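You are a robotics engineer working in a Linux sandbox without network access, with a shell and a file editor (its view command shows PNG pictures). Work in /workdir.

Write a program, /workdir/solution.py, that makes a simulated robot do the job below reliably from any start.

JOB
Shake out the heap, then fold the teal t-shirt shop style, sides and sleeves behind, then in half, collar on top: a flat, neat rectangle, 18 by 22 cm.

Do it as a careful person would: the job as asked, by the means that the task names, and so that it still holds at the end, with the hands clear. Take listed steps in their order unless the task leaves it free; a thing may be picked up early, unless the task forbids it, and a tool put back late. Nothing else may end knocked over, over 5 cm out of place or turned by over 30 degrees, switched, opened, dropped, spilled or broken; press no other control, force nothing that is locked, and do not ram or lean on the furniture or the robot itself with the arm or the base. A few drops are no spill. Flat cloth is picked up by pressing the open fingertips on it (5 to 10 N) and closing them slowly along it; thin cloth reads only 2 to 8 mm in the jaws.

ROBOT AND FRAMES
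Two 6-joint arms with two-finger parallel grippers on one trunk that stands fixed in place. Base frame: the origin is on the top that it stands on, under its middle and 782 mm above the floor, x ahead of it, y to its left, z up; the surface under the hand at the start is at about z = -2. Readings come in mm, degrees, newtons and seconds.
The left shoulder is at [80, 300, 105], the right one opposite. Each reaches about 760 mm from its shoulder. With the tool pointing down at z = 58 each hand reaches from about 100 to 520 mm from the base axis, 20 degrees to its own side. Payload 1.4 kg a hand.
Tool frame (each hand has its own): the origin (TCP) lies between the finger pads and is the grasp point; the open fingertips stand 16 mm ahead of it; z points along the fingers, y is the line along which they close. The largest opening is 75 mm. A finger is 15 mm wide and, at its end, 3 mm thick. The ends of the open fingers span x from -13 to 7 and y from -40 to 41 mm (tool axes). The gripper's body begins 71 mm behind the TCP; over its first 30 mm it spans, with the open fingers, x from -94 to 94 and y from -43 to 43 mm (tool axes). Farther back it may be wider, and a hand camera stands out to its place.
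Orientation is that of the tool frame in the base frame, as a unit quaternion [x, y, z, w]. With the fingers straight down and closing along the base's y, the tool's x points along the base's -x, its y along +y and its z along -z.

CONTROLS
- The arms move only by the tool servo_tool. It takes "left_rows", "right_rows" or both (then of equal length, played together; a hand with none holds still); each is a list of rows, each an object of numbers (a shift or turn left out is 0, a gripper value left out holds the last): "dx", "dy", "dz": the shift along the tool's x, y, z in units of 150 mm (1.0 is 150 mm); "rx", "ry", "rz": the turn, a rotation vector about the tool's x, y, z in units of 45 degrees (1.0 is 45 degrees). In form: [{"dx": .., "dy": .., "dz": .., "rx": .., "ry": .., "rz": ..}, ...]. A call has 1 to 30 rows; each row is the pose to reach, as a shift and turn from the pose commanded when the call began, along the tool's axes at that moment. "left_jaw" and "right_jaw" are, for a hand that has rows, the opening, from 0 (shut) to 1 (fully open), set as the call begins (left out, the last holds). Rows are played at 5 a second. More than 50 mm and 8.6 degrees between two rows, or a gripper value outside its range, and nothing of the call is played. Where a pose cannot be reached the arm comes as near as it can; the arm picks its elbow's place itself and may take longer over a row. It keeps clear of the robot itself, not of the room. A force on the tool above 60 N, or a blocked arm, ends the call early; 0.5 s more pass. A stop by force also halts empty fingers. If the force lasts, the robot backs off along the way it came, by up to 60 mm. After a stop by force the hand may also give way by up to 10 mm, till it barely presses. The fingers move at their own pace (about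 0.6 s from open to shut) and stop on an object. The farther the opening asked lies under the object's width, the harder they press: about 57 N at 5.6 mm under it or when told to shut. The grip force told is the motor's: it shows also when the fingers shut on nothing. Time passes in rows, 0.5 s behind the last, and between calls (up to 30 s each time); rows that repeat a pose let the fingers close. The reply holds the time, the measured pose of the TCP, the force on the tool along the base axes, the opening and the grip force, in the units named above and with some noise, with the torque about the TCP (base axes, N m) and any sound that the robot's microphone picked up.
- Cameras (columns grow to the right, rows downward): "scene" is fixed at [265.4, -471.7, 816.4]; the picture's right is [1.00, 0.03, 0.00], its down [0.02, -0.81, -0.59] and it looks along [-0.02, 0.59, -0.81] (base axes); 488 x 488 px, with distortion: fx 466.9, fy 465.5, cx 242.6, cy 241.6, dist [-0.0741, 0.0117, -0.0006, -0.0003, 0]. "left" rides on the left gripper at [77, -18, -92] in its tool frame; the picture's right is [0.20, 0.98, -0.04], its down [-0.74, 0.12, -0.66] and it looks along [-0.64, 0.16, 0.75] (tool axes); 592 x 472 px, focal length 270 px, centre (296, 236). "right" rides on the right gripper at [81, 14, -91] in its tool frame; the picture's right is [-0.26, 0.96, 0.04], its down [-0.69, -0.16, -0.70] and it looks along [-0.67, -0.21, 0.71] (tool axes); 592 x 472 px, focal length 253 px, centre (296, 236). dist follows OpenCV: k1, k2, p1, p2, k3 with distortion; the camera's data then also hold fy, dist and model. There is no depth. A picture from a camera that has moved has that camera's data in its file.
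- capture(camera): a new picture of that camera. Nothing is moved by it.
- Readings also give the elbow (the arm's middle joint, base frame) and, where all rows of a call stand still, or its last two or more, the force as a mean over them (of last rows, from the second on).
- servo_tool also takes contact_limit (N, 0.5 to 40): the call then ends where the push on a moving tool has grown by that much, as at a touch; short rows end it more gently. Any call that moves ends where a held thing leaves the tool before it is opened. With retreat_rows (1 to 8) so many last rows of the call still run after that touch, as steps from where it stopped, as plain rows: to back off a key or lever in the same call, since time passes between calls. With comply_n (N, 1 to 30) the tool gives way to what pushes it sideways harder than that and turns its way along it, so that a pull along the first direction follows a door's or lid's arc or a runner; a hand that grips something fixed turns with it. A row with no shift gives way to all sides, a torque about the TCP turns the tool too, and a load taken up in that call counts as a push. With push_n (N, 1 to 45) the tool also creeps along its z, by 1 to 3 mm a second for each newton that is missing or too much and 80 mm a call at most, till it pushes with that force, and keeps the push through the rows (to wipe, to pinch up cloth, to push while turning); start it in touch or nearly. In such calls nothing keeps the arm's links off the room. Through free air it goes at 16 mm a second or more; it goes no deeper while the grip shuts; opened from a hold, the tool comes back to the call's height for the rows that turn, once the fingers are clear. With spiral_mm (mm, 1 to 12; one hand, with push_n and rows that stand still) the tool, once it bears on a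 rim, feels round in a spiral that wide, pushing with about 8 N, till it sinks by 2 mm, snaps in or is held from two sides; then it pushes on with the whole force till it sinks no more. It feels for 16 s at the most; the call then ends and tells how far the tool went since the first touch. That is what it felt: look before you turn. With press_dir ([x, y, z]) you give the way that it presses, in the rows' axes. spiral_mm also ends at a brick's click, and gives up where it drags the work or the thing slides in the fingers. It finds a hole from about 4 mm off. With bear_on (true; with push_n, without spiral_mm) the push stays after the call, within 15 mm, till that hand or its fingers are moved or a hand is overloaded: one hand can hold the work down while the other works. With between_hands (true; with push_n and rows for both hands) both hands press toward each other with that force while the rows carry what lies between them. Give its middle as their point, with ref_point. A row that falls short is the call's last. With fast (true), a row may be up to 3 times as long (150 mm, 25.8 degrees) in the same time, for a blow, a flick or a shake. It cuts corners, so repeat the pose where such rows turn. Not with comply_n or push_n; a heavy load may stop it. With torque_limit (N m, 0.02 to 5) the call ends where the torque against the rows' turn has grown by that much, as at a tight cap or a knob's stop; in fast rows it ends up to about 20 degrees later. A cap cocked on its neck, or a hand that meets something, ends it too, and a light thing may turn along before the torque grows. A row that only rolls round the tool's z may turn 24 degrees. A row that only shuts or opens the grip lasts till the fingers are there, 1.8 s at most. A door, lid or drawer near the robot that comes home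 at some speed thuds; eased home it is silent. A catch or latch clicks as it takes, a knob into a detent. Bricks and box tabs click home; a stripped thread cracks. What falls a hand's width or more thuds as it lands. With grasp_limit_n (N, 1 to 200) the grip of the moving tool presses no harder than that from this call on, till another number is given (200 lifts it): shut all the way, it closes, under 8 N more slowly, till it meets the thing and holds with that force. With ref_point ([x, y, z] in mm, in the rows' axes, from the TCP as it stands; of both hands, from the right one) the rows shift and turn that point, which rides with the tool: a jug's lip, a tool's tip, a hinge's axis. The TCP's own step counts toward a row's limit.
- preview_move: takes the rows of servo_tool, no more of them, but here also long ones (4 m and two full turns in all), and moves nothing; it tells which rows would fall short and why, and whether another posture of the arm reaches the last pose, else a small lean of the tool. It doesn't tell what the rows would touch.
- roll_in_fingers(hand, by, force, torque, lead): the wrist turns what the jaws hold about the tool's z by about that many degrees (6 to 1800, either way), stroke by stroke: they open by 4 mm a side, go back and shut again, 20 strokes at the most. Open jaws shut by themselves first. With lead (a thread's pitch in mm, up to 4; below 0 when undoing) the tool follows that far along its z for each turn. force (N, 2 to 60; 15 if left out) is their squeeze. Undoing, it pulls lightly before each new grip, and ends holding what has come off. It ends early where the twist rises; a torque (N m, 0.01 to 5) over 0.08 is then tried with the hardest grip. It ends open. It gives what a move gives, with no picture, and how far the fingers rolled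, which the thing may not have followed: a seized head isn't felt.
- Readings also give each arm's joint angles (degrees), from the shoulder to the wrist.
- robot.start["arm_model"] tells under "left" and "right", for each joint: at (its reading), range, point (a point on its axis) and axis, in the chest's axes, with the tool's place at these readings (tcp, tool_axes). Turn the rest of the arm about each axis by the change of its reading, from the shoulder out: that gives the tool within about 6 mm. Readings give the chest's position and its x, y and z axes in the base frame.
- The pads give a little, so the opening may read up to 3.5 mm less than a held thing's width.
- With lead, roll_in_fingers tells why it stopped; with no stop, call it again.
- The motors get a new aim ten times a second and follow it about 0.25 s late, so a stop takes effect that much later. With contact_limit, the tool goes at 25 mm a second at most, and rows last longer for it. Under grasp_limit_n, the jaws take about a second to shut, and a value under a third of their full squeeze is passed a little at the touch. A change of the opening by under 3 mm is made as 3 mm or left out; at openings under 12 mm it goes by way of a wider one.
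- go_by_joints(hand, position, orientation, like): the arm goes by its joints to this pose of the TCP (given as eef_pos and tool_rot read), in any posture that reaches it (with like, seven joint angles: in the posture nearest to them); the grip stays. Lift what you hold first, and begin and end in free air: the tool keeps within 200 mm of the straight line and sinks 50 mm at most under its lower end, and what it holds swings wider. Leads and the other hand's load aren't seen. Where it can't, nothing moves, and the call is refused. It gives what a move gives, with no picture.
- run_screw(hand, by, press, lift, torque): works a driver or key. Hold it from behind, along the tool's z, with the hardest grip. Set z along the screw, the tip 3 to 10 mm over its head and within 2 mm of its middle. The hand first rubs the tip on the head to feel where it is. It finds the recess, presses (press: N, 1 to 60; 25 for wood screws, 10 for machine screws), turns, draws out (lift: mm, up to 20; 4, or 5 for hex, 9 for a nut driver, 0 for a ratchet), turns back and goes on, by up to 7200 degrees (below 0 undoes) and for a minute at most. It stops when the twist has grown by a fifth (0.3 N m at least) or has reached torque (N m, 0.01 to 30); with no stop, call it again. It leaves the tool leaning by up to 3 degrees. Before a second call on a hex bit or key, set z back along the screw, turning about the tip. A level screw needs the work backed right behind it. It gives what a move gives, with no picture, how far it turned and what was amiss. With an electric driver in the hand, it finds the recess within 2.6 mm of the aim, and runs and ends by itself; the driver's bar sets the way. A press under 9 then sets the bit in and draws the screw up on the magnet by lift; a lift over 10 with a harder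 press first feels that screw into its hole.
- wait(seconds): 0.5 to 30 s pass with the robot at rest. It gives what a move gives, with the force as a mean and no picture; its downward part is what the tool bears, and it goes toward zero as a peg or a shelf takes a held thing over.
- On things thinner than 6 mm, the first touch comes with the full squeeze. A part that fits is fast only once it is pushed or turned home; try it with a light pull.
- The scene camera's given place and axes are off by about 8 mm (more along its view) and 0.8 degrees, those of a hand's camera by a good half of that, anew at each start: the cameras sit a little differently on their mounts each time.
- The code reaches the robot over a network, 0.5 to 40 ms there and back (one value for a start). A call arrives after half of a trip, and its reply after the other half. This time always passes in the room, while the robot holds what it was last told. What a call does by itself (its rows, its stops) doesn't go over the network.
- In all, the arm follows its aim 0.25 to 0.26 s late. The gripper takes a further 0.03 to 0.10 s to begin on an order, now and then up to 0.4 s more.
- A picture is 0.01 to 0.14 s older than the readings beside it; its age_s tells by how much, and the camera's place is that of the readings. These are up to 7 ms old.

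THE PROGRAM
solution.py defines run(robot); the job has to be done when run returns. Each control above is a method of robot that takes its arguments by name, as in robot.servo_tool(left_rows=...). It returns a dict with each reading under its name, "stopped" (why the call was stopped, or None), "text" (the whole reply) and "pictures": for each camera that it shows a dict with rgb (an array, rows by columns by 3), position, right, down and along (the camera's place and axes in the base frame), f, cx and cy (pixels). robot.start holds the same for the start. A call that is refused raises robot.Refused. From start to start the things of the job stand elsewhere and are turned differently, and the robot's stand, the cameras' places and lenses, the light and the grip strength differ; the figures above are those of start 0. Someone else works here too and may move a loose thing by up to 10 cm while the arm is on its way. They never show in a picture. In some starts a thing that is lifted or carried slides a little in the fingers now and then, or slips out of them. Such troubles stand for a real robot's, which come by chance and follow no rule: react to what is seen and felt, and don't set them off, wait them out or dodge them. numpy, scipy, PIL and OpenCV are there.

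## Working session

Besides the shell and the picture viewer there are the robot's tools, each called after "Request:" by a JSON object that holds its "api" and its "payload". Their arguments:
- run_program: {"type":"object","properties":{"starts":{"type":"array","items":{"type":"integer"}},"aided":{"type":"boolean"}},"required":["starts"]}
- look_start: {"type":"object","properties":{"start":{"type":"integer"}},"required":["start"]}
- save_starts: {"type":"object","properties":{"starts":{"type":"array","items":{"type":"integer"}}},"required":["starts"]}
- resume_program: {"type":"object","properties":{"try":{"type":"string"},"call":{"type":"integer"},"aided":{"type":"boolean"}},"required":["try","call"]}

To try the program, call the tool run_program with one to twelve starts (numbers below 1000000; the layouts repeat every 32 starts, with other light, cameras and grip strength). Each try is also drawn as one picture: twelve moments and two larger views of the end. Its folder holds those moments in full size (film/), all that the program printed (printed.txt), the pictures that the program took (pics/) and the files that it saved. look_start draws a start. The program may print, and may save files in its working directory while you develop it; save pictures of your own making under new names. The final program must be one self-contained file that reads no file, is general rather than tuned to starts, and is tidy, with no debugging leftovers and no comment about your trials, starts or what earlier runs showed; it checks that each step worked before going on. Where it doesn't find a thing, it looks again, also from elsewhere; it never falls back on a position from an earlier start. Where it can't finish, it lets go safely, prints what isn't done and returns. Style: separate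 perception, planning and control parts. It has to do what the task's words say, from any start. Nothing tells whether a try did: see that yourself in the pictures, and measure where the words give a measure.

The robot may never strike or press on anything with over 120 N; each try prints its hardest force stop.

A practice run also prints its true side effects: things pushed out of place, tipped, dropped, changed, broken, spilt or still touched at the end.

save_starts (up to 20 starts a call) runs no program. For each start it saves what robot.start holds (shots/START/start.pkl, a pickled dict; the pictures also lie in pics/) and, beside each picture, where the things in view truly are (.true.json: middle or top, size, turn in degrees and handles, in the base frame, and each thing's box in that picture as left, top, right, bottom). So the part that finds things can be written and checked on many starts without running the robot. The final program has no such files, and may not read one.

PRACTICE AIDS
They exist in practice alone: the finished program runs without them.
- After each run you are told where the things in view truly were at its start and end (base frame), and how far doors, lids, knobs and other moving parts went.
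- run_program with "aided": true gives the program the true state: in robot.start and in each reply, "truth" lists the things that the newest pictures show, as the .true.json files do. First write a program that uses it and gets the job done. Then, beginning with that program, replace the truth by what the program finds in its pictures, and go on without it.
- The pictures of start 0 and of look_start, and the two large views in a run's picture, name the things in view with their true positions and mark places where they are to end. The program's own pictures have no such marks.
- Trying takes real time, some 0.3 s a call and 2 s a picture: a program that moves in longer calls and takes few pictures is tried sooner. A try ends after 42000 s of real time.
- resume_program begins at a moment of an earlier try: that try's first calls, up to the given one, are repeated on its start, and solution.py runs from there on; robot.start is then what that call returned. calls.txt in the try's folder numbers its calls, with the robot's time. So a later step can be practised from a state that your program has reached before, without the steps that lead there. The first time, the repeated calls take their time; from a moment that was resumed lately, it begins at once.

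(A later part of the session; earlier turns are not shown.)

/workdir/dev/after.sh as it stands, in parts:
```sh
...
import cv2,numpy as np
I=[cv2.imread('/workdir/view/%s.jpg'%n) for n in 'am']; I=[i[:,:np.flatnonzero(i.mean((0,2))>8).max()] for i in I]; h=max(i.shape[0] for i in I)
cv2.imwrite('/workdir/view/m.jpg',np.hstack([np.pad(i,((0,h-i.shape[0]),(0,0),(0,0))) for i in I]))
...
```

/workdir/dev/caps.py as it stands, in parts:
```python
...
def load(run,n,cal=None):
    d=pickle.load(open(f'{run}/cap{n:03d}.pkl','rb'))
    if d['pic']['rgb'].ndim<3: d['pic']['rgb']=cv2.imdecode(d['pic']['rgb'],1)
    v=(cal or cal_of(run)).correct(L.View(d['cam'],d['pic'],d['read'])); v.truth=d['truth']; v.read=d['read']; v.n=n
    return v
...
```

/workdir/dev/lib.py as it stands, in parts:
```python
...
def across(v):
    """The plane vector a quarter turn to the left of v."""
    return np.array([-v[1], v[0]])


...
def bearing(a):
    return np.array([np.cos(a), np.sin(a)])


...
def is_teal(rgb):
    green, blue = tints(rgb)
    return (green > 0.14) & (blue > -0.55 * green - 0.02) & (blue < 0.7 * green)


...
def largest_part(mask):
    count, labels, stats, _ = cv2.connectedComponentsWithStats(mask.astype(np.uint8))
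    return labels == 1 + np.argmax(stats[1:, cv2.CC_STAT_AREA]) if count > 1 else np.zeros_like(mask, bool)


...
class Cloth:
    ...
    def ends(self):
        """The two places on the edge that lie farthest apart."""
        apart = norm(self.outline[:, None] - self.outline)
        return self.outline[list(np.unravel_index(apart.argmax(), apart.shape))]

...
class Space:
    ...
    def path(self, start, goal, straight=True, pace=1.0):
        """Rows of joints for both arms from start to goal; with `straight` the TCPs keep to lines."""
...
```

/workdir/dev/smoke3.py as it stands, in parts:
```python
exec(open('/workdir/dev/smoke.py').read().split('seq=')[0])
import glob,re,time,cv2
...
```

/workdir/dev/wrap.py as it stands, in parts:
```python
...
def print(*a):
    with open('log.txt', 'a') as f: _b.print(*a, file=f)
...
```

Request:
{"api": "run_program", "payload": {"starts": [288,289,290,291,292,293,294,295,296,297,298,299]}}

```text
start 288: the program ran to its end; ended at 450 s after 302 calls; force stops 0; side effects: none; picture: runs/054_start288/film.png
truly, at the start (base frame, mm): teal t-shirt middle [277.0, 259.0, 21.0], its own corners (two of the hem, then the upper outer ends) [[252.0, 240.0, -1.0], [235.0, 181.0, -1.0], [240.0, 177.0, 15.0], [284.0, 305.0, -1.0]], the middle of its top edge [174.0, 226.0, 2.0], 23% lying open; green napkin middle [525.0, -191.0, -2.0], its own corners [[655.0, -331.0, -2.0], [666.0, -71.0, -2.0], [404.0, -56.0, -2.0], [392.0, -316.0, -2.0]], 100% lying open; bean bowl middle [726.0, 133.0, 23.0], turned 103.0 degrees; wind-up lantern middle [793.0, -297.0, 73.0], turned 144.0 degrees; lemon half middle [746.0, -131.0, 14.0], turned 91.0 degrees
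truly, at the end (base frame, mm): teal t-shirt middle [435.0, 97.0, 10.0], its own corners (two of the hem, then the upper outer ends) [[504.0, 171.0, 14.0], [523.0, 153.0, 8.0], [438.0, 114.0, 11.0], [440.0, 113.0, 7.0]], the middle of its top edge [519.0, 154.0, 17.0], 26% lying open; green napkin middle [525.0, -191.0, -2.0], its own corners [[655.0, -331.0, -2.0], [666.0, -71.0, -1.0], [404.0, -56.0, -2.0], [392.0, -316.0, -1.0]], 100% lying open; lantern crank middle [764.0, -276.0, 184.0], turned to 0.0 degrees (shut 0.0, open 360.0); bean bowl middle [726.0, 133.0, 23.0], turned 103.0 degrees
truly, parts that move: lantern crank turns from 0 (shut) to 360 (open) degrees: 0 at the start, 0 to 0 on the way, 0 at the end; coffee mill crank turns from 0 (shut) to 360 (open) degrees: 0 at the start, 0 to 0 on the way, 0 at the end; lantern switch turns from 0 (shut) to 60 (open) degrees: 0 at the start, 0 to 0 on the way, 0 at the end; coffee mill drawer slides from 0 (shut) to 75 (open) mm: 0 at the start, 0 to 0 on the way, 0 at the end
The shirt is folded, 195 by 216 mm, with the collar on top.

start 289: the program ran to its end; ended at 581 s after 395 calls; force stops 0; side effects: none; picture: runs/054_start289/film.png
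truly, at the start (base frame, mm): teal t-shirt middle [324.0, 247.0, 24.0], its own corners (two of the hem, then the upper outer ends) [[328.0, 249.0, -2.0], [381.0, 272.0, -2.0], [389.0, 260.0, 8.0], [287.0, 219.0, -3.0]], the middle of its top edge [417.0, 190.0, -2.0], 23% lying open; green napkin middle [570.0, -225.0, -3.0], its own corners [[695.0, -370.0, -3.0], [715.0, -111.0, -3.0], [453.0, -86.0, -3.0], [433.0, -346.0, -3.0]], 100% lying open; lantern switch middle [726.0, -332.0, 28.0], turned to 0.0 degrees (shut 0.0, open 60.0); wind-up lantern middle [759.0, -394.0, 71.0], turned -152.0 degrees; bean bowl middle [761.0, 119.0, 22.0], turned 103.0 degrees; lemon half middle [791.0, -159.0, 12.0], turned 131.0 degrees
truly, at the end (base frame, mm): teal t-shirt middle [462.0, 73.0, 11.0], its own corners (two of the hem, then the upper outer ends) [[518.0, 166.0, 11.0], [565.0, 130.0, 5.0], [449.0, 85.0, 9.0], [487.0, 24.0, 11.0]], the middle of its top edge [523.0, 162.0, 26.0], 25% lying open; green napkin middle [570.0, -225.0, -3.0], its own corners [[695.0, -370.0, -3.0], [715.0, -111.0, -3.0], [453.0, -86.0, -3.0], [433.0, -346.0, -3.0]], 100% lying open; lantern crank middle [727.0, -410.0, 183.0], turned to 0.0 degrees (shut 0.0, open 360.0); lantern switch middle [726.0, -332.0, 28.0], turned to 0.0 degrees (shut 0.0, open 60.0)
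truly, parts that move: lantern switch turns from 0 (shut) to 60 (open) degrees: 0 at the start, 0 to 0 on the way, 0 at the end; lantern crank turns from 0 (shut) to 360 (open) degrees: 0 at the start, 0 to 0 on the way, 0 at the end; coffee mill crank turns from 0 (shut) to 360 (open) degrees: 0 at the start, 0 to 0 on the way, 0 at the end; coffee mill drawer slides from 0 (shut) to 75 (open) mm: 0 at the start, 0 to 0 on the way, 0 at the end
The shirt is folded, 181 by 218 mm, with the collar on top.

start 290: the program ran to its end; ended at 535 s after 355 calls; force stops 0; side effects: none; picture: runs/054_start290/film.png
truly, at the start (base frame, mm): teal t-shirt middle [396.0, 361.0, 18.0], its own corners (two of the hem, then the upper outer ends) [[415.0, 347.0, -5.0], [486.0, 334.0, -5.0], [455.0, 443.0, 19.0], [291.0, 367.0, -5.0]], the middle of its top edge [455.0, 271.0, -2.0], 26% lying open; green napkin middle [628.0, -136.0, -6.0], its own corners [[768.0, -265.0, -6.0], [759.0, -5.0, -6.0], [496.0, -11.0, -6.0], [505.0, -271.0, -6.0]], 100% lying open; bean bowl middle [799.0, 189.0, 19.0], turned 99.0 degrees
truly, at the end (base frame, mm): teal t-shirt middle [409.0, 103.0, 7.0], its own corners (two of the hem, then the upper outer ends) [[458.0, 207.0, 7.0], [473.0, 180.0, 6.0], [445.0, 115.0, 8.0], [433.0, 74.0, 3.0]], the middle of its top edge [468.0, 192.0, 8.0], 23% lying open; green napkin middle [628.0, -136.0, -6.0], its own corners [[768.0, -265.0, -6.0], [759.0, -5.0, -6.0], [496.0, -11.0, -6.0], [505.0, -271.0, -6.0]], 100% lying open
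truly, parts that move: coffee mill crank turns from 0 (shut) to 360 (open) degrees: -0 at the start, -0 to -0 on the way, -0 at the end; lantern crank turns from 0 (shut) to 360 (open) degrees: 0 at the start, 0 to 0 on the way, 0 at the end
The shirt is folded, 165 by 218 mm, with the collar on top.

start 291: the program ran to its end; ended at 276 s after 202 calls; force stops 0; side effects: none; picture: runs/054_start291/film.png
truly, at the start (base frame, mm): teal t-shirt middle [401.0, 243.0, 26.0], its own corners (two of the hem, then the upper outer ends) [[421.0, 250.0, 1.0], [451.0, 286.0, 28.0], [434.0, 326.0, 0.0], [367.0, 203.0, 0.0]], the middle of its top edge [345.0, 316.0, 5.0], 20% lying open; green napkin middle [671.0, -177.0, -1.0], its own corners [[808.0, -311.0, -1.0], [807.0, -51.0, 0.0], [544.0, -48.0, -1.0], [545.0, -309.0, 0.0]], 100% lying open
truly, at the end (base frame, mm): teal t-shirt middle [413.0, 109.0, 11.0], its own corners (two of the hem, then the upper outer ends) [[448.0, 199.0, 9.0], [478.0, 183.0, 15.0], [403.0, 110.0, 17.0], [423.0, 73.0, 4.0]], the middle of its top edge [467.0, 201.0, 6.0], 26% lying open; green napkin middle [671.0, -177.0, -1.0], its own corners [[808.0, -311.0, -1.0], [807.0, -51.0, 0.0], [544.0, -48.0, -1.0], [545.0, -309.0, 0.0]], 100% lying open
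truly, parts that move: lantern switch turns from 0 (shut) to 60 (open) degrees: 0 at the start, 0 to 0 on the way, 0 at the end
The shirt is folded, 190 by 213 mm, with the collar on top.

start 292: the program ran to its end; ended at 417 s after 287 calls; force stops 0; side effects: none; picture: runs/054_start292/film.png
truly, at the start (base frame, mm): teal t-shirt middle [359.0, 353.0, 28.0], its own corners (two of the hem, then the upper outer ends) [[377.0, 428.0, -1.0], [373.0, 396.0, 11.0], [285.0, 428.0, -1.0], [441.0, 324.0, -1.0]], the middle of its top edge [259.0, 316.0, 2.0], 19% lying open; green napkin middle [644.0, -104.0, -2.0], its own corners [[793.0, -224.0, -2.0], [767.0, 35.0, -1.0], [505.0, 13.0, -2.0], [531.0, -246.0, -1.0]], 100% lying open; bean bowl middle [722.0, 194.0, 23.0], turned 152.0 degrees
truly, at the end (base frame, mm): teal t-shirt middle [352.0, 131.0, 10.0], its own corners (two of the hem, then the upper outer ends) [[389.0, 224.0, 3.0], [407.0, 203.0, 9.0], [344.0, 175.0, 7.0], [392.0, 121.0, 11.0]], the middle of its top edge [412.0, 224.0, 2.0], 27% lying open; green napkin middle [644.0, -104.0, -2.0], its own corners [[793.0, -224.0, -2.0], [767.0, 35.0, -1.0], [505.0, 12.0, -2.0], [531.0, -246.0, -1.0]], 100% lying open; bean bowl middle [722.0, 194.0, 23.0], turned 152.0 degrees
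truly, parts that move: coffee mill drawer slides from 0 (shut) to 75 (open) mm: 0 at the start, 0 to 0 on the way, 0 at the end; lantern crank turns from 0 (shut) to 360 (open) degrees: 0 at the start, 0 to 0 on the way, 0 at the end; coffee mill crank turns from 0 (shut) to 360 (open) degrees: -0 at the start, -0 to -0 on the way, -0 at the end
The shirt is folded, 191 by 219 mm, with the collar on top.

start 293: the program ran to its end; ended at 340 s after 233 calls; force stops 0; side effects: none; picture: runs/054_start293/film.png
truly, at the start (base frame, mm): teal t-shirt middle [330.0, 296.0, 19.0], its own corners (two of the hem, then the upper outer ends) [[413.0, 350.0, 2.0], [374.0, 346.0, 4.0], [365.0, 429.0, -1.0], [327.0, 186.0, -3.0]], the middle of its top edge [261.0, 368.0, 6.0], 24% lying open; green napkin middle [538.0, -225.0, -3.0], its own corners [[656.0, -376.0, -3.0], [689.0, -118.0, -3.0], [429.0, -81.0, -3.0], [395.0, -339.0, -3.0]], 100% lying open; lantern crank middle [753.0, -428.0, 182.0], turned to 0.0 degrees (shut 0.0, open 360.0); lemon half middle [762.0, -173.0, 12.0], turned 107.0 degrees; bean bowl middle [715.0, 52.0, 22.0], turned 136.0 degrees; wind-up lantern middle [788.0, -437.0, 71.0], turned 165.0 degrees; lantern switch middle [806.0, -369.0, 28.0], turned to 0.0 degrees (shut 0.0, open 60.0)
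truly, at the end (base frame, mm): teal t-shirt middle [444.0, 94.0, 8.0], its own corners (two of the hem, then the upper outer ends) [[486.0, 184.0, 10.0], [525.0, 123.0, 7.0], [472.0, 83.0, 15.0], [483.0, 79.0, 5.0]], the middle of its top edge [514.0, 168.0, -2.0], 26% lying open; green napkin middle [538.0, -225.0, -3.0], its own corners [[656.0, -376.0, -3.0], [689.0, -118.0, -3.0], [429.0, -81.0, -3.0], [395.0, -339.0, -3.0]], 100% lying open; lantern crank middle [753.0, -428.0, 182.0], turned to 0.0 degrees (shut 0.0, open 360.0); bean bowl middle [715.0, 52.0, 22.0], turned 136.0 degrees
truly, parts that move: lantern crank turns from 0 (shut) to 360 (open) degrees: 0 at the start, 0 to 0 on the way, 0 at the end; lantern switch turns from 0 (shut) to 60 (open) degrees: 0 at the start, 0 to 0 on the way, 0 at the end; coffee mill crank turns from 0 (shut) to 360 (open) degrees: 0 at the start, 0 to 0 on the way, 0 at the end; coffee mill drawer slides from 0 (shut) to 75 (open) mm: 0 at the start, 0 to 0 on the way, 0 at the end
The shirt is folded, 193 by 221 mm, with the collar on top.

start 294: the program ran to its end; ended at 1100 s after 755 calls; force stops 0; side effects: none; picture: runs/054_start294/film.png
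truly, at the start (base frame, mm): teal t-shirt middle [214.0, 314.0, 20.0], its own corners (two of the hem, then the upper outer ends) [[226.0, 295.0, -5.0], [264.0, 343.0, -5.0], [290.0, 379.0, -4.0], [190.0, 230.0, -5.0]], the middle of its top edge [317.0, 319.0, -4.0], 24% lying open; green napkin middle [523.0, -138.0, -6.0], its own corners [[668.0, -263.0, -6.0], [651.0, -4.0, -6.0], [388.0, -17.0, -6.0], [405.0, -277.0, -6.0]], 100% lying open; bean bowl middle [649.0, 182.0, 19.0], turned 117.0 degrees; lemon half middle [741.0, -49.0, 10.0], turned 141.0 degrees; wind-up lantern middle [823.0, -194.0, 69.0], turned -126.0 degrees
truly, at the end (base frame, mm): teal t-shirt middle [404.0, 146.0, 7.0], its own corners (two of the hem, then the upper outer ends) [[442.0, 237.0, 1.0], [480.0, 216.0, 5.0], [381.0, 142.0, 1.0], [454.0, 174.0, 12.0]], the middle of its top edge [493.0, 220.0, 7.0], 25% lying open; green napkin middle [520.0, -138.0, -6.0], its own corners [[665.0, -263.0, -6.0], [646.0, -3.0, -6.0], [383.0, -18.0, -6.0], [402.0, -277.0, -5.0]], 100% lying open
truly, parts that move: lantern crank turns from 0 (shut) to 360 (open) degrees: 0 at the start, 0 to 0 on the way, 0 at the end; coffee mill crank turns from 0 (shut) to 360 (open) degrees: 0 at the start, 0 to 0 on the way, 0 at the end; lantern switch turns from 0 (shut) to 60 (open) degrees: 0 at the start, 0 to 0 on the way, 0 at the end; coffee mill drawer slides from 0 (shut) to 75 (open) mm: 0 at the start, 0 to 0 on the way, 0 at the end
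Setback: the way is not clear
Setback: the way is not clear
The shirt is folded, 186 by 218 mm, with the collar on top.

start 295: the program ran to its end; ended at 546 s after 331 calls; force stops 0; side effects: none; picture: runs/054_start295/film.png
truly, at the start (base frame, mm): teal t-shirt middle [313.0, 367.0, 21.0], its own corners (two of the hem, then the upper outer ends) [[386.0, 407.0, 0.0], [336.0, 466.0, 0.0], [310.0, 435.0, -1.0], [386.0, 275.0, -1.0]], the middle of its top edge [200.0, 370.0, 7.0], 24% lying open; green napkin middle [588.0, -117.0, -1.0], its own corners [[736.0, -239.0, -1.0], [712.0, 21.0, -1.0], [450.0, 0.0, -1.0], [474.0, -259.0, -1.0]], 100% lying open; bean bowl middle [716.0, 269.0, 24.0], turned 49.0 degrees
truly, at the end (base frame, mm): teal t-shirt middle [441.0, 140.0, 11.0], its own corners (two of the hem, then the upper outer ends) [[497.0, 222.0, 15.0], [524.0, 199.0, 12.0], [407.0, 181.0, 17.0], [380.0, 183.0, 3.0]], the middle of its top edge [514.0, 216.0, 12.0], 25% lying open; green napkin middle [588.0, -117.0, -1.0], its own corners [[736.0, -239.0, -1.0], [712.0, 21.0, -1.0], [450.0, 0.0, -1.0], [474.0, -259.0, -1.0]], 100% lying open; bean bowl middle [716.0, 269.0, 24.0], turned 49.0 degrees; lantern crank middle [843.0, -201.0, 185.0], turned to 0.0 degrees (shut 0.0, open 360.0); coffee mill crank middle [852.0, 184.0, 197.0], turned to 0.0 degrees (shut 0.0, open 360.0)
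truly, parts that move: lantern crank turns from 0 (shut) to 360 (open) degrees: 0 at the start, 0 to 0 on the way, 0 at the end; coffee mill crank turns from 0 (shut) to 360 (open) degrees: 0 at the start, 0 to 0 on the way, 0 at the end; coffee mill drawer slides from 0 (shut) to 75 (open) mm: 0 at the start, 0 to 0 on the way, 0 at the end; lantern switch turns from 0 (shut) to 60 (open) degrees: 0 at the start, 0 to 0 on the way, 0 at the end
The shirt is folded, 184 by 219 mm, with the collar on top.

start 296: the program ran to its end; ended at 304 s after 252 calls; force stops 0; side effects: none; picture: runs/054_start296/film.png
truly, at the start (base frame, mm): teal t-shirt middle [385.0, 277.0, 22.0], its own corners (two of the hem, then the upper outer ends) [[495.0, 326.0, 0.0], [437.0, 364.0, 10.0], [433.0, 339.0, -1.0], [363.0, 170.0, -1.0]], the middle of its top edge [311.0, 351.0, 7.0], 23% lying open; green napkin middle [593.0, -224.0, -1.0], its own corners [[719.0, -368.0, -1.0], [737.0, -108.0, -1.0], [475.0, -86.0, -1.0], [457.0, -346.0, -1.0]], 100% lying open; lantern crank middle [773.0, -354.0, 185.0], turned to 0.0 degrees (shut 0.0, open 360.0); lantern switch middle [796.0, -279.0, 30.0], turned to 0.0 degrees (shut 0.0, open 60.0); wind-up lantern middle [809.0, -348.0, 73.0], turned -170.0 degrees; bean bowl middle [736.0, 49.0, 24.0], turned 72.0 degrees
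truly, at the end (base frame, mm): teal t-shirt middle [400.0, 94.0, 10.0], its own corners (two of the hem, then the upper outer ends) [[434.0, 217.0, 20.0], [458.0, 180.0, 12.0], [452.0, 71.0, 12.0], [445.0, 55.0, 16.0]], the middle of its top edge [440.0, 176.0, 5.0], 27% lying open; green napkin middle [593.0, -224.0, -1.0], its own corners [[719.0, -368.0, -1.0], [737.0, -108.0, -1.0], [475.0, -86.0, -1.0], [457.0, -346.0, -1.0]], 100% lying open
truly, parts that move: lantern crank turns from 0 (shut) to 360 (open) degrees: 0 at the start, 0 to 0 on the way, 0 at the end; lantern switch turns from 0 (shut) to 60 (open) degrees: 0 at the start, 0 to 0 on the way, 0 at the end; coffee mill crank turns from 0 (shut) to 360 (open) degrees: 0 at the start, 0 to 0 on the way, 0 at the end
The shirt is folded, 186 by 219 mm, with the collar on top.

start 297: the program ran to its end; ended at 390 s after 281 calls; force stops 0; side effects: none; picture: runs/054_start297/film.png
truly, at the start (base frame, mm): teal t-shirt middle [332.0, 241.0, 27.0], its own corners (two of the hem, then the upper outer ends) [[389.0, 195.0, -3.0], [362.0, 229.0, -4.0], [299.0, 266.0, -4.0], [419.0, 223.0, -3.0]], the middle of its top edge [343.0, 362.0, -3.0], 20% lying open; green napkin middle [476.0, -303.0, -4.0], its own corners [[594.0, -453.0, -4.0], [625.0, -194.0, -4.0], [364.0, -160.0, -4.0], [334.0, -418.0, -4.0]], 100% lying open; lemon half middle [709.0, -255.0, 11.0], turned 47.0 degrees; bean bowl middle [682.0, 70.0, 21.0], turned 54.0 degrees; lantern switch middle [768.0, -407.0, 27.0], turned to 0.0 degrees (shut 0.0, open 60.0); wind-up lantern middle [765.0, -477.0, 70.0], turned 177.0 degrees
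truly, at the end (base frame, mm): teal t-shirt middle [452.0, 22.0, 8.0], its own corners (two of the hem, then the upper outer ends) [[540.0, 87.0, -1.0], [541.0, 58.0, 6.0], [488.0, 35.0, 9.0], [468.0, -6.0, 4.0]], the middle of its top edge [527.0, 99.0, 11.0], 24% lying open; green napkin middle [476.0, -303.0, -4.0], its own corners [[594.0, -453.0, -4.0], [625.0, -194.0, -4.0], [364.0, -160.0, -4.0], [334.0, -418.0, -4.0]], 100% lying open; lantern crank middle [730.0, -475.0, 181.0], turned to 0.0 degrees (shut 0.0, open 360.0); lemon half middle [709.0, -255.0, 11.0], turned 47.0 degrees; bean bowl middle [682.0, 70.0, 21.0], turned 54.0 degrees; coffee mill crank middle [823.0, -52.0, 194.0], turned to 0.0 degrees (shut 0.0, open 360.0)
truly, parts that move: lantern switch turns from 0 (shut) to 60 (open) degrees: 0 at the start, 0 to 0 on the way, 0 at the end; coffee mill crank turns from 0 (shut) to 360 (open) degrees: 0 at the start, 0 to 0 on the way, 0 at the end; lantern crank turns from 0 (shut) to 360 (open) degrees: 0 at the start, 0 to 0 on the way, 0 at the end; coffee mill drawer slides from 0 (shut) to 75 (open) mm: 0 at the start, 0 to 0 on the way, 0 at the end
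The shirt is folded, 166 by 218 mm, with the collar on top.

start 298: the program ran to its end; ended at 546 s after 414 calls; force stops 0; side effects: none; picture: runs/054_start298/film.png
truly, at the start (base frame, mm): teal t-shirt middle [325.0, 268.0, 28.0], its own corners (two of the hem, then the upper outer ends) [[389.0, 312.0, 21.0], [311.0, 338.0, 18.0], [316.0, 348.0, 0.0], [387.0, 307.0, 0.0]], the middle of its top edge [318.0, 276.0, 2.0], 19% lying open; green napkin middle [490.0, -224.0, 0.0], its own corners [[612.0, -371.0, 0.0], [637.0, -112.0, 0.0], [375.0, -83.0, 0.0], [350.0, -342.0, 0.0]], 100% lying open; wind-up lantern middle [712.0, -329.0, 74.0], turned -178.0 degrees; lantern switch middle [709.0, -259.0, 31.0], turned to 0.0 degrees (shut 0.0, open 60.0); bean bowl middle [666.0, 114.0, 25.0], turned 114.0 degrees; lemon half middle [709.0, -154.0, 15.0], turned 131.0 degrees
truly, at the end (base frame, mm): teal t-shirt middle [471.0, 56.0, 13.0], its own corners (two of the hem, then the upper outer ends) [[551.0, 130.0, 9.0], [567.0, 69.0, 11.0], [467.0, 73.0, 15.0], [504.0, 11.0, 8.0]], the middle of its top edge [563.0, 113.0, 3.0], 25% lying open; lantern crank middle [676.0, -331.0, 186.0], turned to 0.0 degrees (shut 0.0, open 360.0); green napkin middle [490.0, -224.0, 0.0], its own corners [[612.0, -371.0, 0.0], [637.0, -112.0, 0.0], [375.0, -83.0, 0.0], [350.0, -342.0, 0.0]], 100% lying open; wind-up lantern middle [712.0, -329.0, 74.0], turned -178.0 degrees; lantern switch middle [709.0, -259.0, 31.0], turned to 0.0 degrees (shut 0.0, open 60.0); bean bowl middle [666.0, 114.0, 25.0], turned 114.0 degrees; lemon half middle [709.0, -154.0, 15.0], turned 131.0 degrees
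truly, parts that move: lantern switch turns from 0 (shut) to 60 (open) degrees: 0 at the start, 0 to 0 on the way, 0 at the end; lantern crank turns from 0 (shut) to 360 (open) degrees: 0 at the start, 0 to 0 on the way, 0 at the end; coffee mill crank turns from 0 (shut) to 360 (open) degrees: -0 at the start, -0 to -0 on the way, -0 at the end; coffee mill drawer slides from 0 (shut) to 75 (open) mm: 0 at the start, 0 to 0 on the way, 0 at the end
Setback: the cloth is not in the fingers
Setback: the cloth is not in the fingers
The shirt is folded, 173 by 217 mm, with the collar on top.

start 299: the program ran to its end; ended at 724 s after 543 calls; force stops 0; side effects: none; picture: runs/054_start299/film.png
truly, at the start (base frame, mm): teal t-shirt middle [344.0, 350.0, 25.0], its own corners (two of the hem, then the upper outer ends) [[373.0, 395.0, -4.0], [344.0, 379.0, -4.0], [315.0, 339.0, -5.0], [361.0, 417.0, -4.0]], the middle of its top edge [225.0, 345.0, -4.0], 20% lying open; green napkin middle [586.0, -187.0, -5.0], its own corners [[719.0, -324.0, -5.0], [725.0, -64.0, -5.0], [462.0, -55.0, -5.0], [456.0, -315.0, -5.0]], 100% lying open; bean bowl middle [710.0, 191.0, 20.0], turned 146.0 degrees; wind-up lantern middle [828.0, -256.0, 69.0], turned 149.0 degrees
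truly, at the end (base frame, mm): teal t-shirt middle [439.0, 84.0, 6.0], its own corners (two of the hem, then the upper outer ends) [[512.0, 163.0, 11.0], [536.0, 126.0, 3.0], [423.0, 117.0, 13.0], [398.0, 66.0, 6.0]], the middle of its top edge [509.0, 155.0, 13.0], 27% lying open; green napkin middle [586.0, -187.0, -5.0], its own corners [[719.0, -324.0, -5.0], [725.0, -64.0, -5.0], [462.0, -55.0, -5.0], [456.0, -315.0, -5.0]], 100% lying open; lantern crank middle [798.0, -237.0, 180.0], turned to 0.0 degrees (shut 0.0, open 360.0); bean bowl middle [710.0, 191.0, 20.0], turned 146.0 degrees
truly, parts that move: lantern crank turns from 0 (shut) to 360 (open) degrees: 0 at the start, 0 to 0 on the way, 0 at the end; lantern switch turns from 0 (shut) to 60 (open) degrees: 0 at the start, 0 to 0 on the way, 0 at the end; coffee mill drawer slides from 0 (shut) to 75 (open) mm: 0 at the start, 0 to 0 on the way, 0 at the end; coffee mill crank turns from 0 (shut) to 360 (open) degrees: 0 at the start, 0 to 0 on the way, 0 at the end
The shirt is folded, 189 by 210 mm, with the collar on top.
```

```bash
cd /workdir && ls runs/054_start288/ runs/054_start288/film && ls runs/054_start288/pics | tail -8 && cat > dev/ends.py <<'EOF'
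# ends.py NNN: close views of the packet in the last pictures of each try
import sys, glob, cv2, numpy as np
sys.path.insert(0,'/workdir/dev')
import lib as L
tiles=[]
for run in sorted(r for p in sys.argv[1:] for r in glob.glob('/workdir/runs/%s*'%p)):
    pics=sorted(glob.glob(run+'/pics/*.png'),key=lambda p:int(p.split('/')[-1].split('_')[0]))[-4:]
    row=[]
    for p in (pics[2],pics[3]):
        im=cv2.imread(p); m=L.largest_part(L.is_teal(im[...,::-1])); ys,xs=np.nonzero(m)
        c=np.array([(xs.min()+xs.max())/2,(ys.min()+ys.max())/2]); r=max(np.ptp(xs),np.ptp(ys))/2+12
        k=330/(2*r); M=np.array([[k,0,165-k*c[0]],[0,k,165-k*c[1]]])
        t=cv2.warpAffine(im,M,(330,330),flags=cv2.INTER_CUBIC); cv2.putText(t,run.split('start')[1],(4,18),0,0.6,(255,255,255),2); row.append(t)
    tiles.append(row)
for j,name in enumerate(('m','n')):
    T=[t[j] for t in tiles]; T+=[np.zeros_like(T[0])]*(-len(T)%4)
    cv2.imwrite('/workdir/view/%s.jpg'%name,np.vstack([np.hstack(T[i:i+4]) for i in range(0,len(T),4)]))
EOF
python3 dev/ends.py 054
```

```text
runs/054_start288/:
calls.txt
film
film.png
pics
printed.txt
solution.py

runs/054_start288/film:
00_0s.png
01_18s.png
02_44s.png
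03_72s.png
04_96s.png
05_121s.png
06_146s.png
07_188s.png
08_238s.png
09_296s.png
10_377s.png
11_450s.png
339_left.json
339_left.png
340_right.json
340_right.png
342_left.json
342_left.png
343_right.json
343_right.pngTraceback (most recent call last):
  File "/workdir/dev/ends.py", line 11, in <module>
    c=np.array([(xs.min()+xs.max())/2,(ys.min()+ys.max())/2]); r=max(np.ptp(xs),np.ptp(ys))/2+12
                 ~~~~~~^^
    return umr_minimum(a, axis, None, out, keepdims, initial, where)
ValueError: zero-size array to reduction operation minimum which has no identity
```

View /workdir/view/m.jpg

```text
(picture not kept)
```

```bash
cd /workdir && rm -f view/m.jpg view/n.jpg; for r in runs/054_*; do echo $r $(ls $r/pics/*.png | wc -l) $(ls $r/pics/*.png | sed 's/.*\///' | sort -n | tail -4 | tr '\n' ' ') "|" $(tail -1 $r/calls.txt | cut -c1-60); done; cat runs/054_start288/pics/342_left.json
```

```text
runs/054_start288 102 339_left.png 340_right.png 342_left.png 343_right.png | 302 449.9 s capture
runs/054_start289 136 436_left.png 437_right.png 439_left.png 440_right.png | 395 580.7 s capture
runs/054_start290 120 392_left.png 393_right.png 395_left.png 396_right.png | 355 534.6 s capture
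runs/054_start291 74 229_left.png 230_right.png 232_left.png 233_right.png | 202 275.9 s capture
runs/054_start292 104 321_left.png 322_right.png 324_left.png 325_right.png | 287 417.3 s capture
runs/054_start293 86 264_left.png 265_right.png 267_left.png 268_right.png | 233 339.6 s capture
runs/054_start294 274 806_left.png 807_right.png 809_left.png 810_right.png | 755 1100.2 s capture
runs/054_start295 116 367_left.png 368_right.png 370_left.png 371_right.png | 331 546.2 s capture
runs/054_start296 111 279_left.png 280_right.png 282_left.png 283_right.png | 252 303.5 s capture
runs/054_start297 102 314_left.png 315_right.png 317_left.png 318_right.png | 281 389.9 s capture
runs/054_start298 156 453_left.png 454_right.png 456_left.png 457_right.png | 414 546.5 s capture
runs/054_start299 210 587_left.png 588_right.png 590_left.png 591_right.png | 543 723.5 s capture
{"position": [409.1, 164.0, 440.7], "right": [-0.8742, -0.3405, -0.3462], "down": [-0.428, 0.877, 0.2183], "along": [0.2293, 0.3389, -0.9124], "f": 240.3, "cx": 296.0, "cy": 236.0, "age_s": 0.035}
```

```bash
cd /workdir && python3 - <<'EOF'
import sys, glob, cv2, numpy as np
sys.path.insert(0,'/workdir/dev')
import lib as L
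for run in sorted(glob.glob('/workdir/runs/054*')):
    pics=sorted(glob.glob(run+'/pics/*.png'),key=lambda p:int(p.split('/')[-1].split('_')[0]))[-4:]
    print(run[-3:], [int(L.is_teal(cv2.imread(p)[...,::-1]).sum()) for p in pics], cv2.imread(pics[-1]).shape)
EOF
```

```text
288 [6401, 8798, 14705, 4381] (472, 592, 3)
289 [8034, 7224, 18059, 2185] (472, 592, 3)
290 [7278, 8058, 15960, 1573] (472, 592, 3)
291 [5718, 7517, 15161, 3537] (472, 592, 3)
292 [4794, 11165, 12948, 2355] (472, 592, 3)
293 [11017, 7100, 19729, 9168] (472, 592, 3)
294 [16134, 2, 3490, 0] (472, 592, 3)
295 [7262, 7583, 14074, 2735] (472, 592, 3)
296 [444, 136, 12544, 4397] (472, 592, 3)
297 [7705, 8784, 13722, 6172] (472, 592, 3)
298 [5819, 9276, 14399, 4220] (472, 592, 3)
299 [5725, 8858, 16669, 3837] (472, 592, 3)
```

View /workdir/runs/054_start288/film.png

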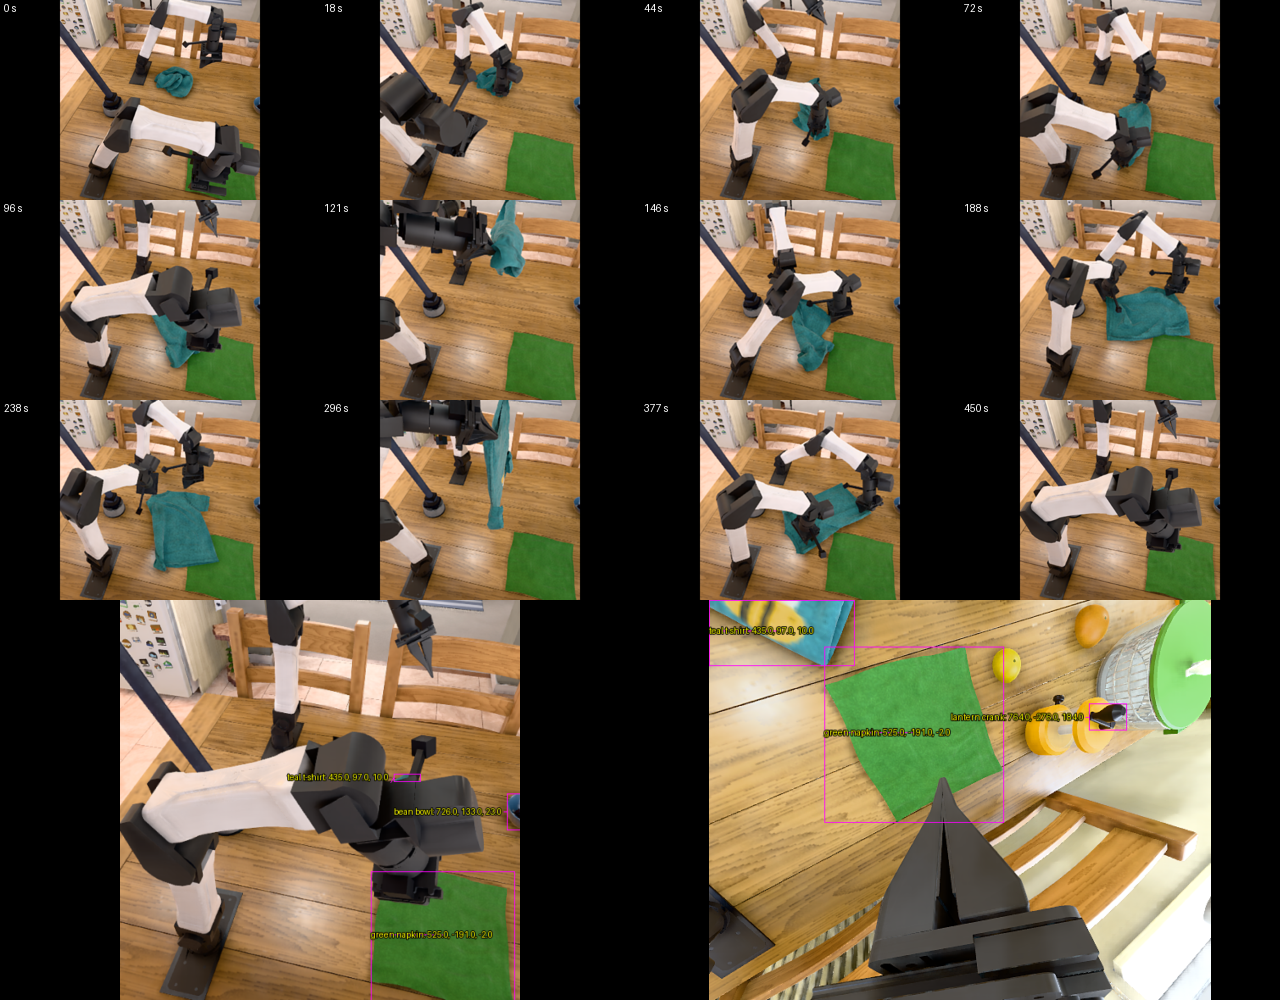

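```bash
cd /workdir && cat > dev/ends.py <<'EOF'
# ends.py NNN: to-scale top views of the packet in the last pictures of each try, with a 180 x 220 outline
import sys, glob, json, cv2, numpy as np
sys.path.insert(0,'/workdir/dev')
import lib as L
tiles=[]; K=1.15; N=340
for run in sorted(r for p in sys.argv[1:] for r in glob.glob('/workdir/runs/%s*'%p)):
    pics=sorted(glob.glob(run+'/pics/*.png'),key=lambda p:int(p.split('/')[-1].split('_')[0]))[-4:]
    p=max(pics,key=lambda p:L.is_teal(cv2.imread(p)[...,::-1]).sum()); im=cv2.imread(p); c=json.load(open(p[:-3]+'json'))
    A=np.array([c['right'],c['down'],c['along']])
    def top(X,Y):
        l=(np.dstack([X,Y,np.full_like(X,10.)])-c['position'])@A.T
        return cv2.remap(im,(l[...,:2]/l[...,2:]*c['f']+[c['cx'],c['cy']]).astype(np.float32),None,cv2.INTER_CUBIC)
    X,Y=np.meshgrid(np.arange(150,700.),np.arange(-250,400.),indexing='ij')
    m=L.largest_part(cv2.morphologyEx(L.is_teal(top(X,Y)[...,::-1]).astype(np.uint8),cv2.MORPH_OPEN,np.ones((3,3))))
    mid,(a,b),deg=cv2.minAreaRect(np.c_[X[m],Y[m]].astype(np.float32))
    d=L.bearing(np.radians(deg+(90 if b>a else 0))); d=d*np.sign(d@[1,1]); e=L.across(d)
    U,V=np.meshgrid((np.arange(N)-N/2)/K,(np.arange(N)-N/2)/K)
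    t=top(mid[0]-V*d[0]-U*e[0],mid[1]-V*d[1]-U*e[1])
    cv2.rectangle(t,(int(N/2-90*K),int(N/2-110*K)),(int(N/2+90*K),int(N/2+110*K)),(255,255,255),1)
    cv2.putText(t,'%s  %.0fx%.0f'%(run.split('start')[1],min(a,b),max(a,b)),(4,18),0,0.6,(255,255,255),2); tiles.append(t)
tiles+=[np.zeros_like(tiles[0])]*(-len(tiles)%4)
cv2.imwrite('/workdir/view/m.jpg',np.vstack([np.hstack(tiles[i:i+4]) for i in range(0,len(tiles),4)]))
EOF
python3 dev/ends.py 054
```

```text
(no output)
```

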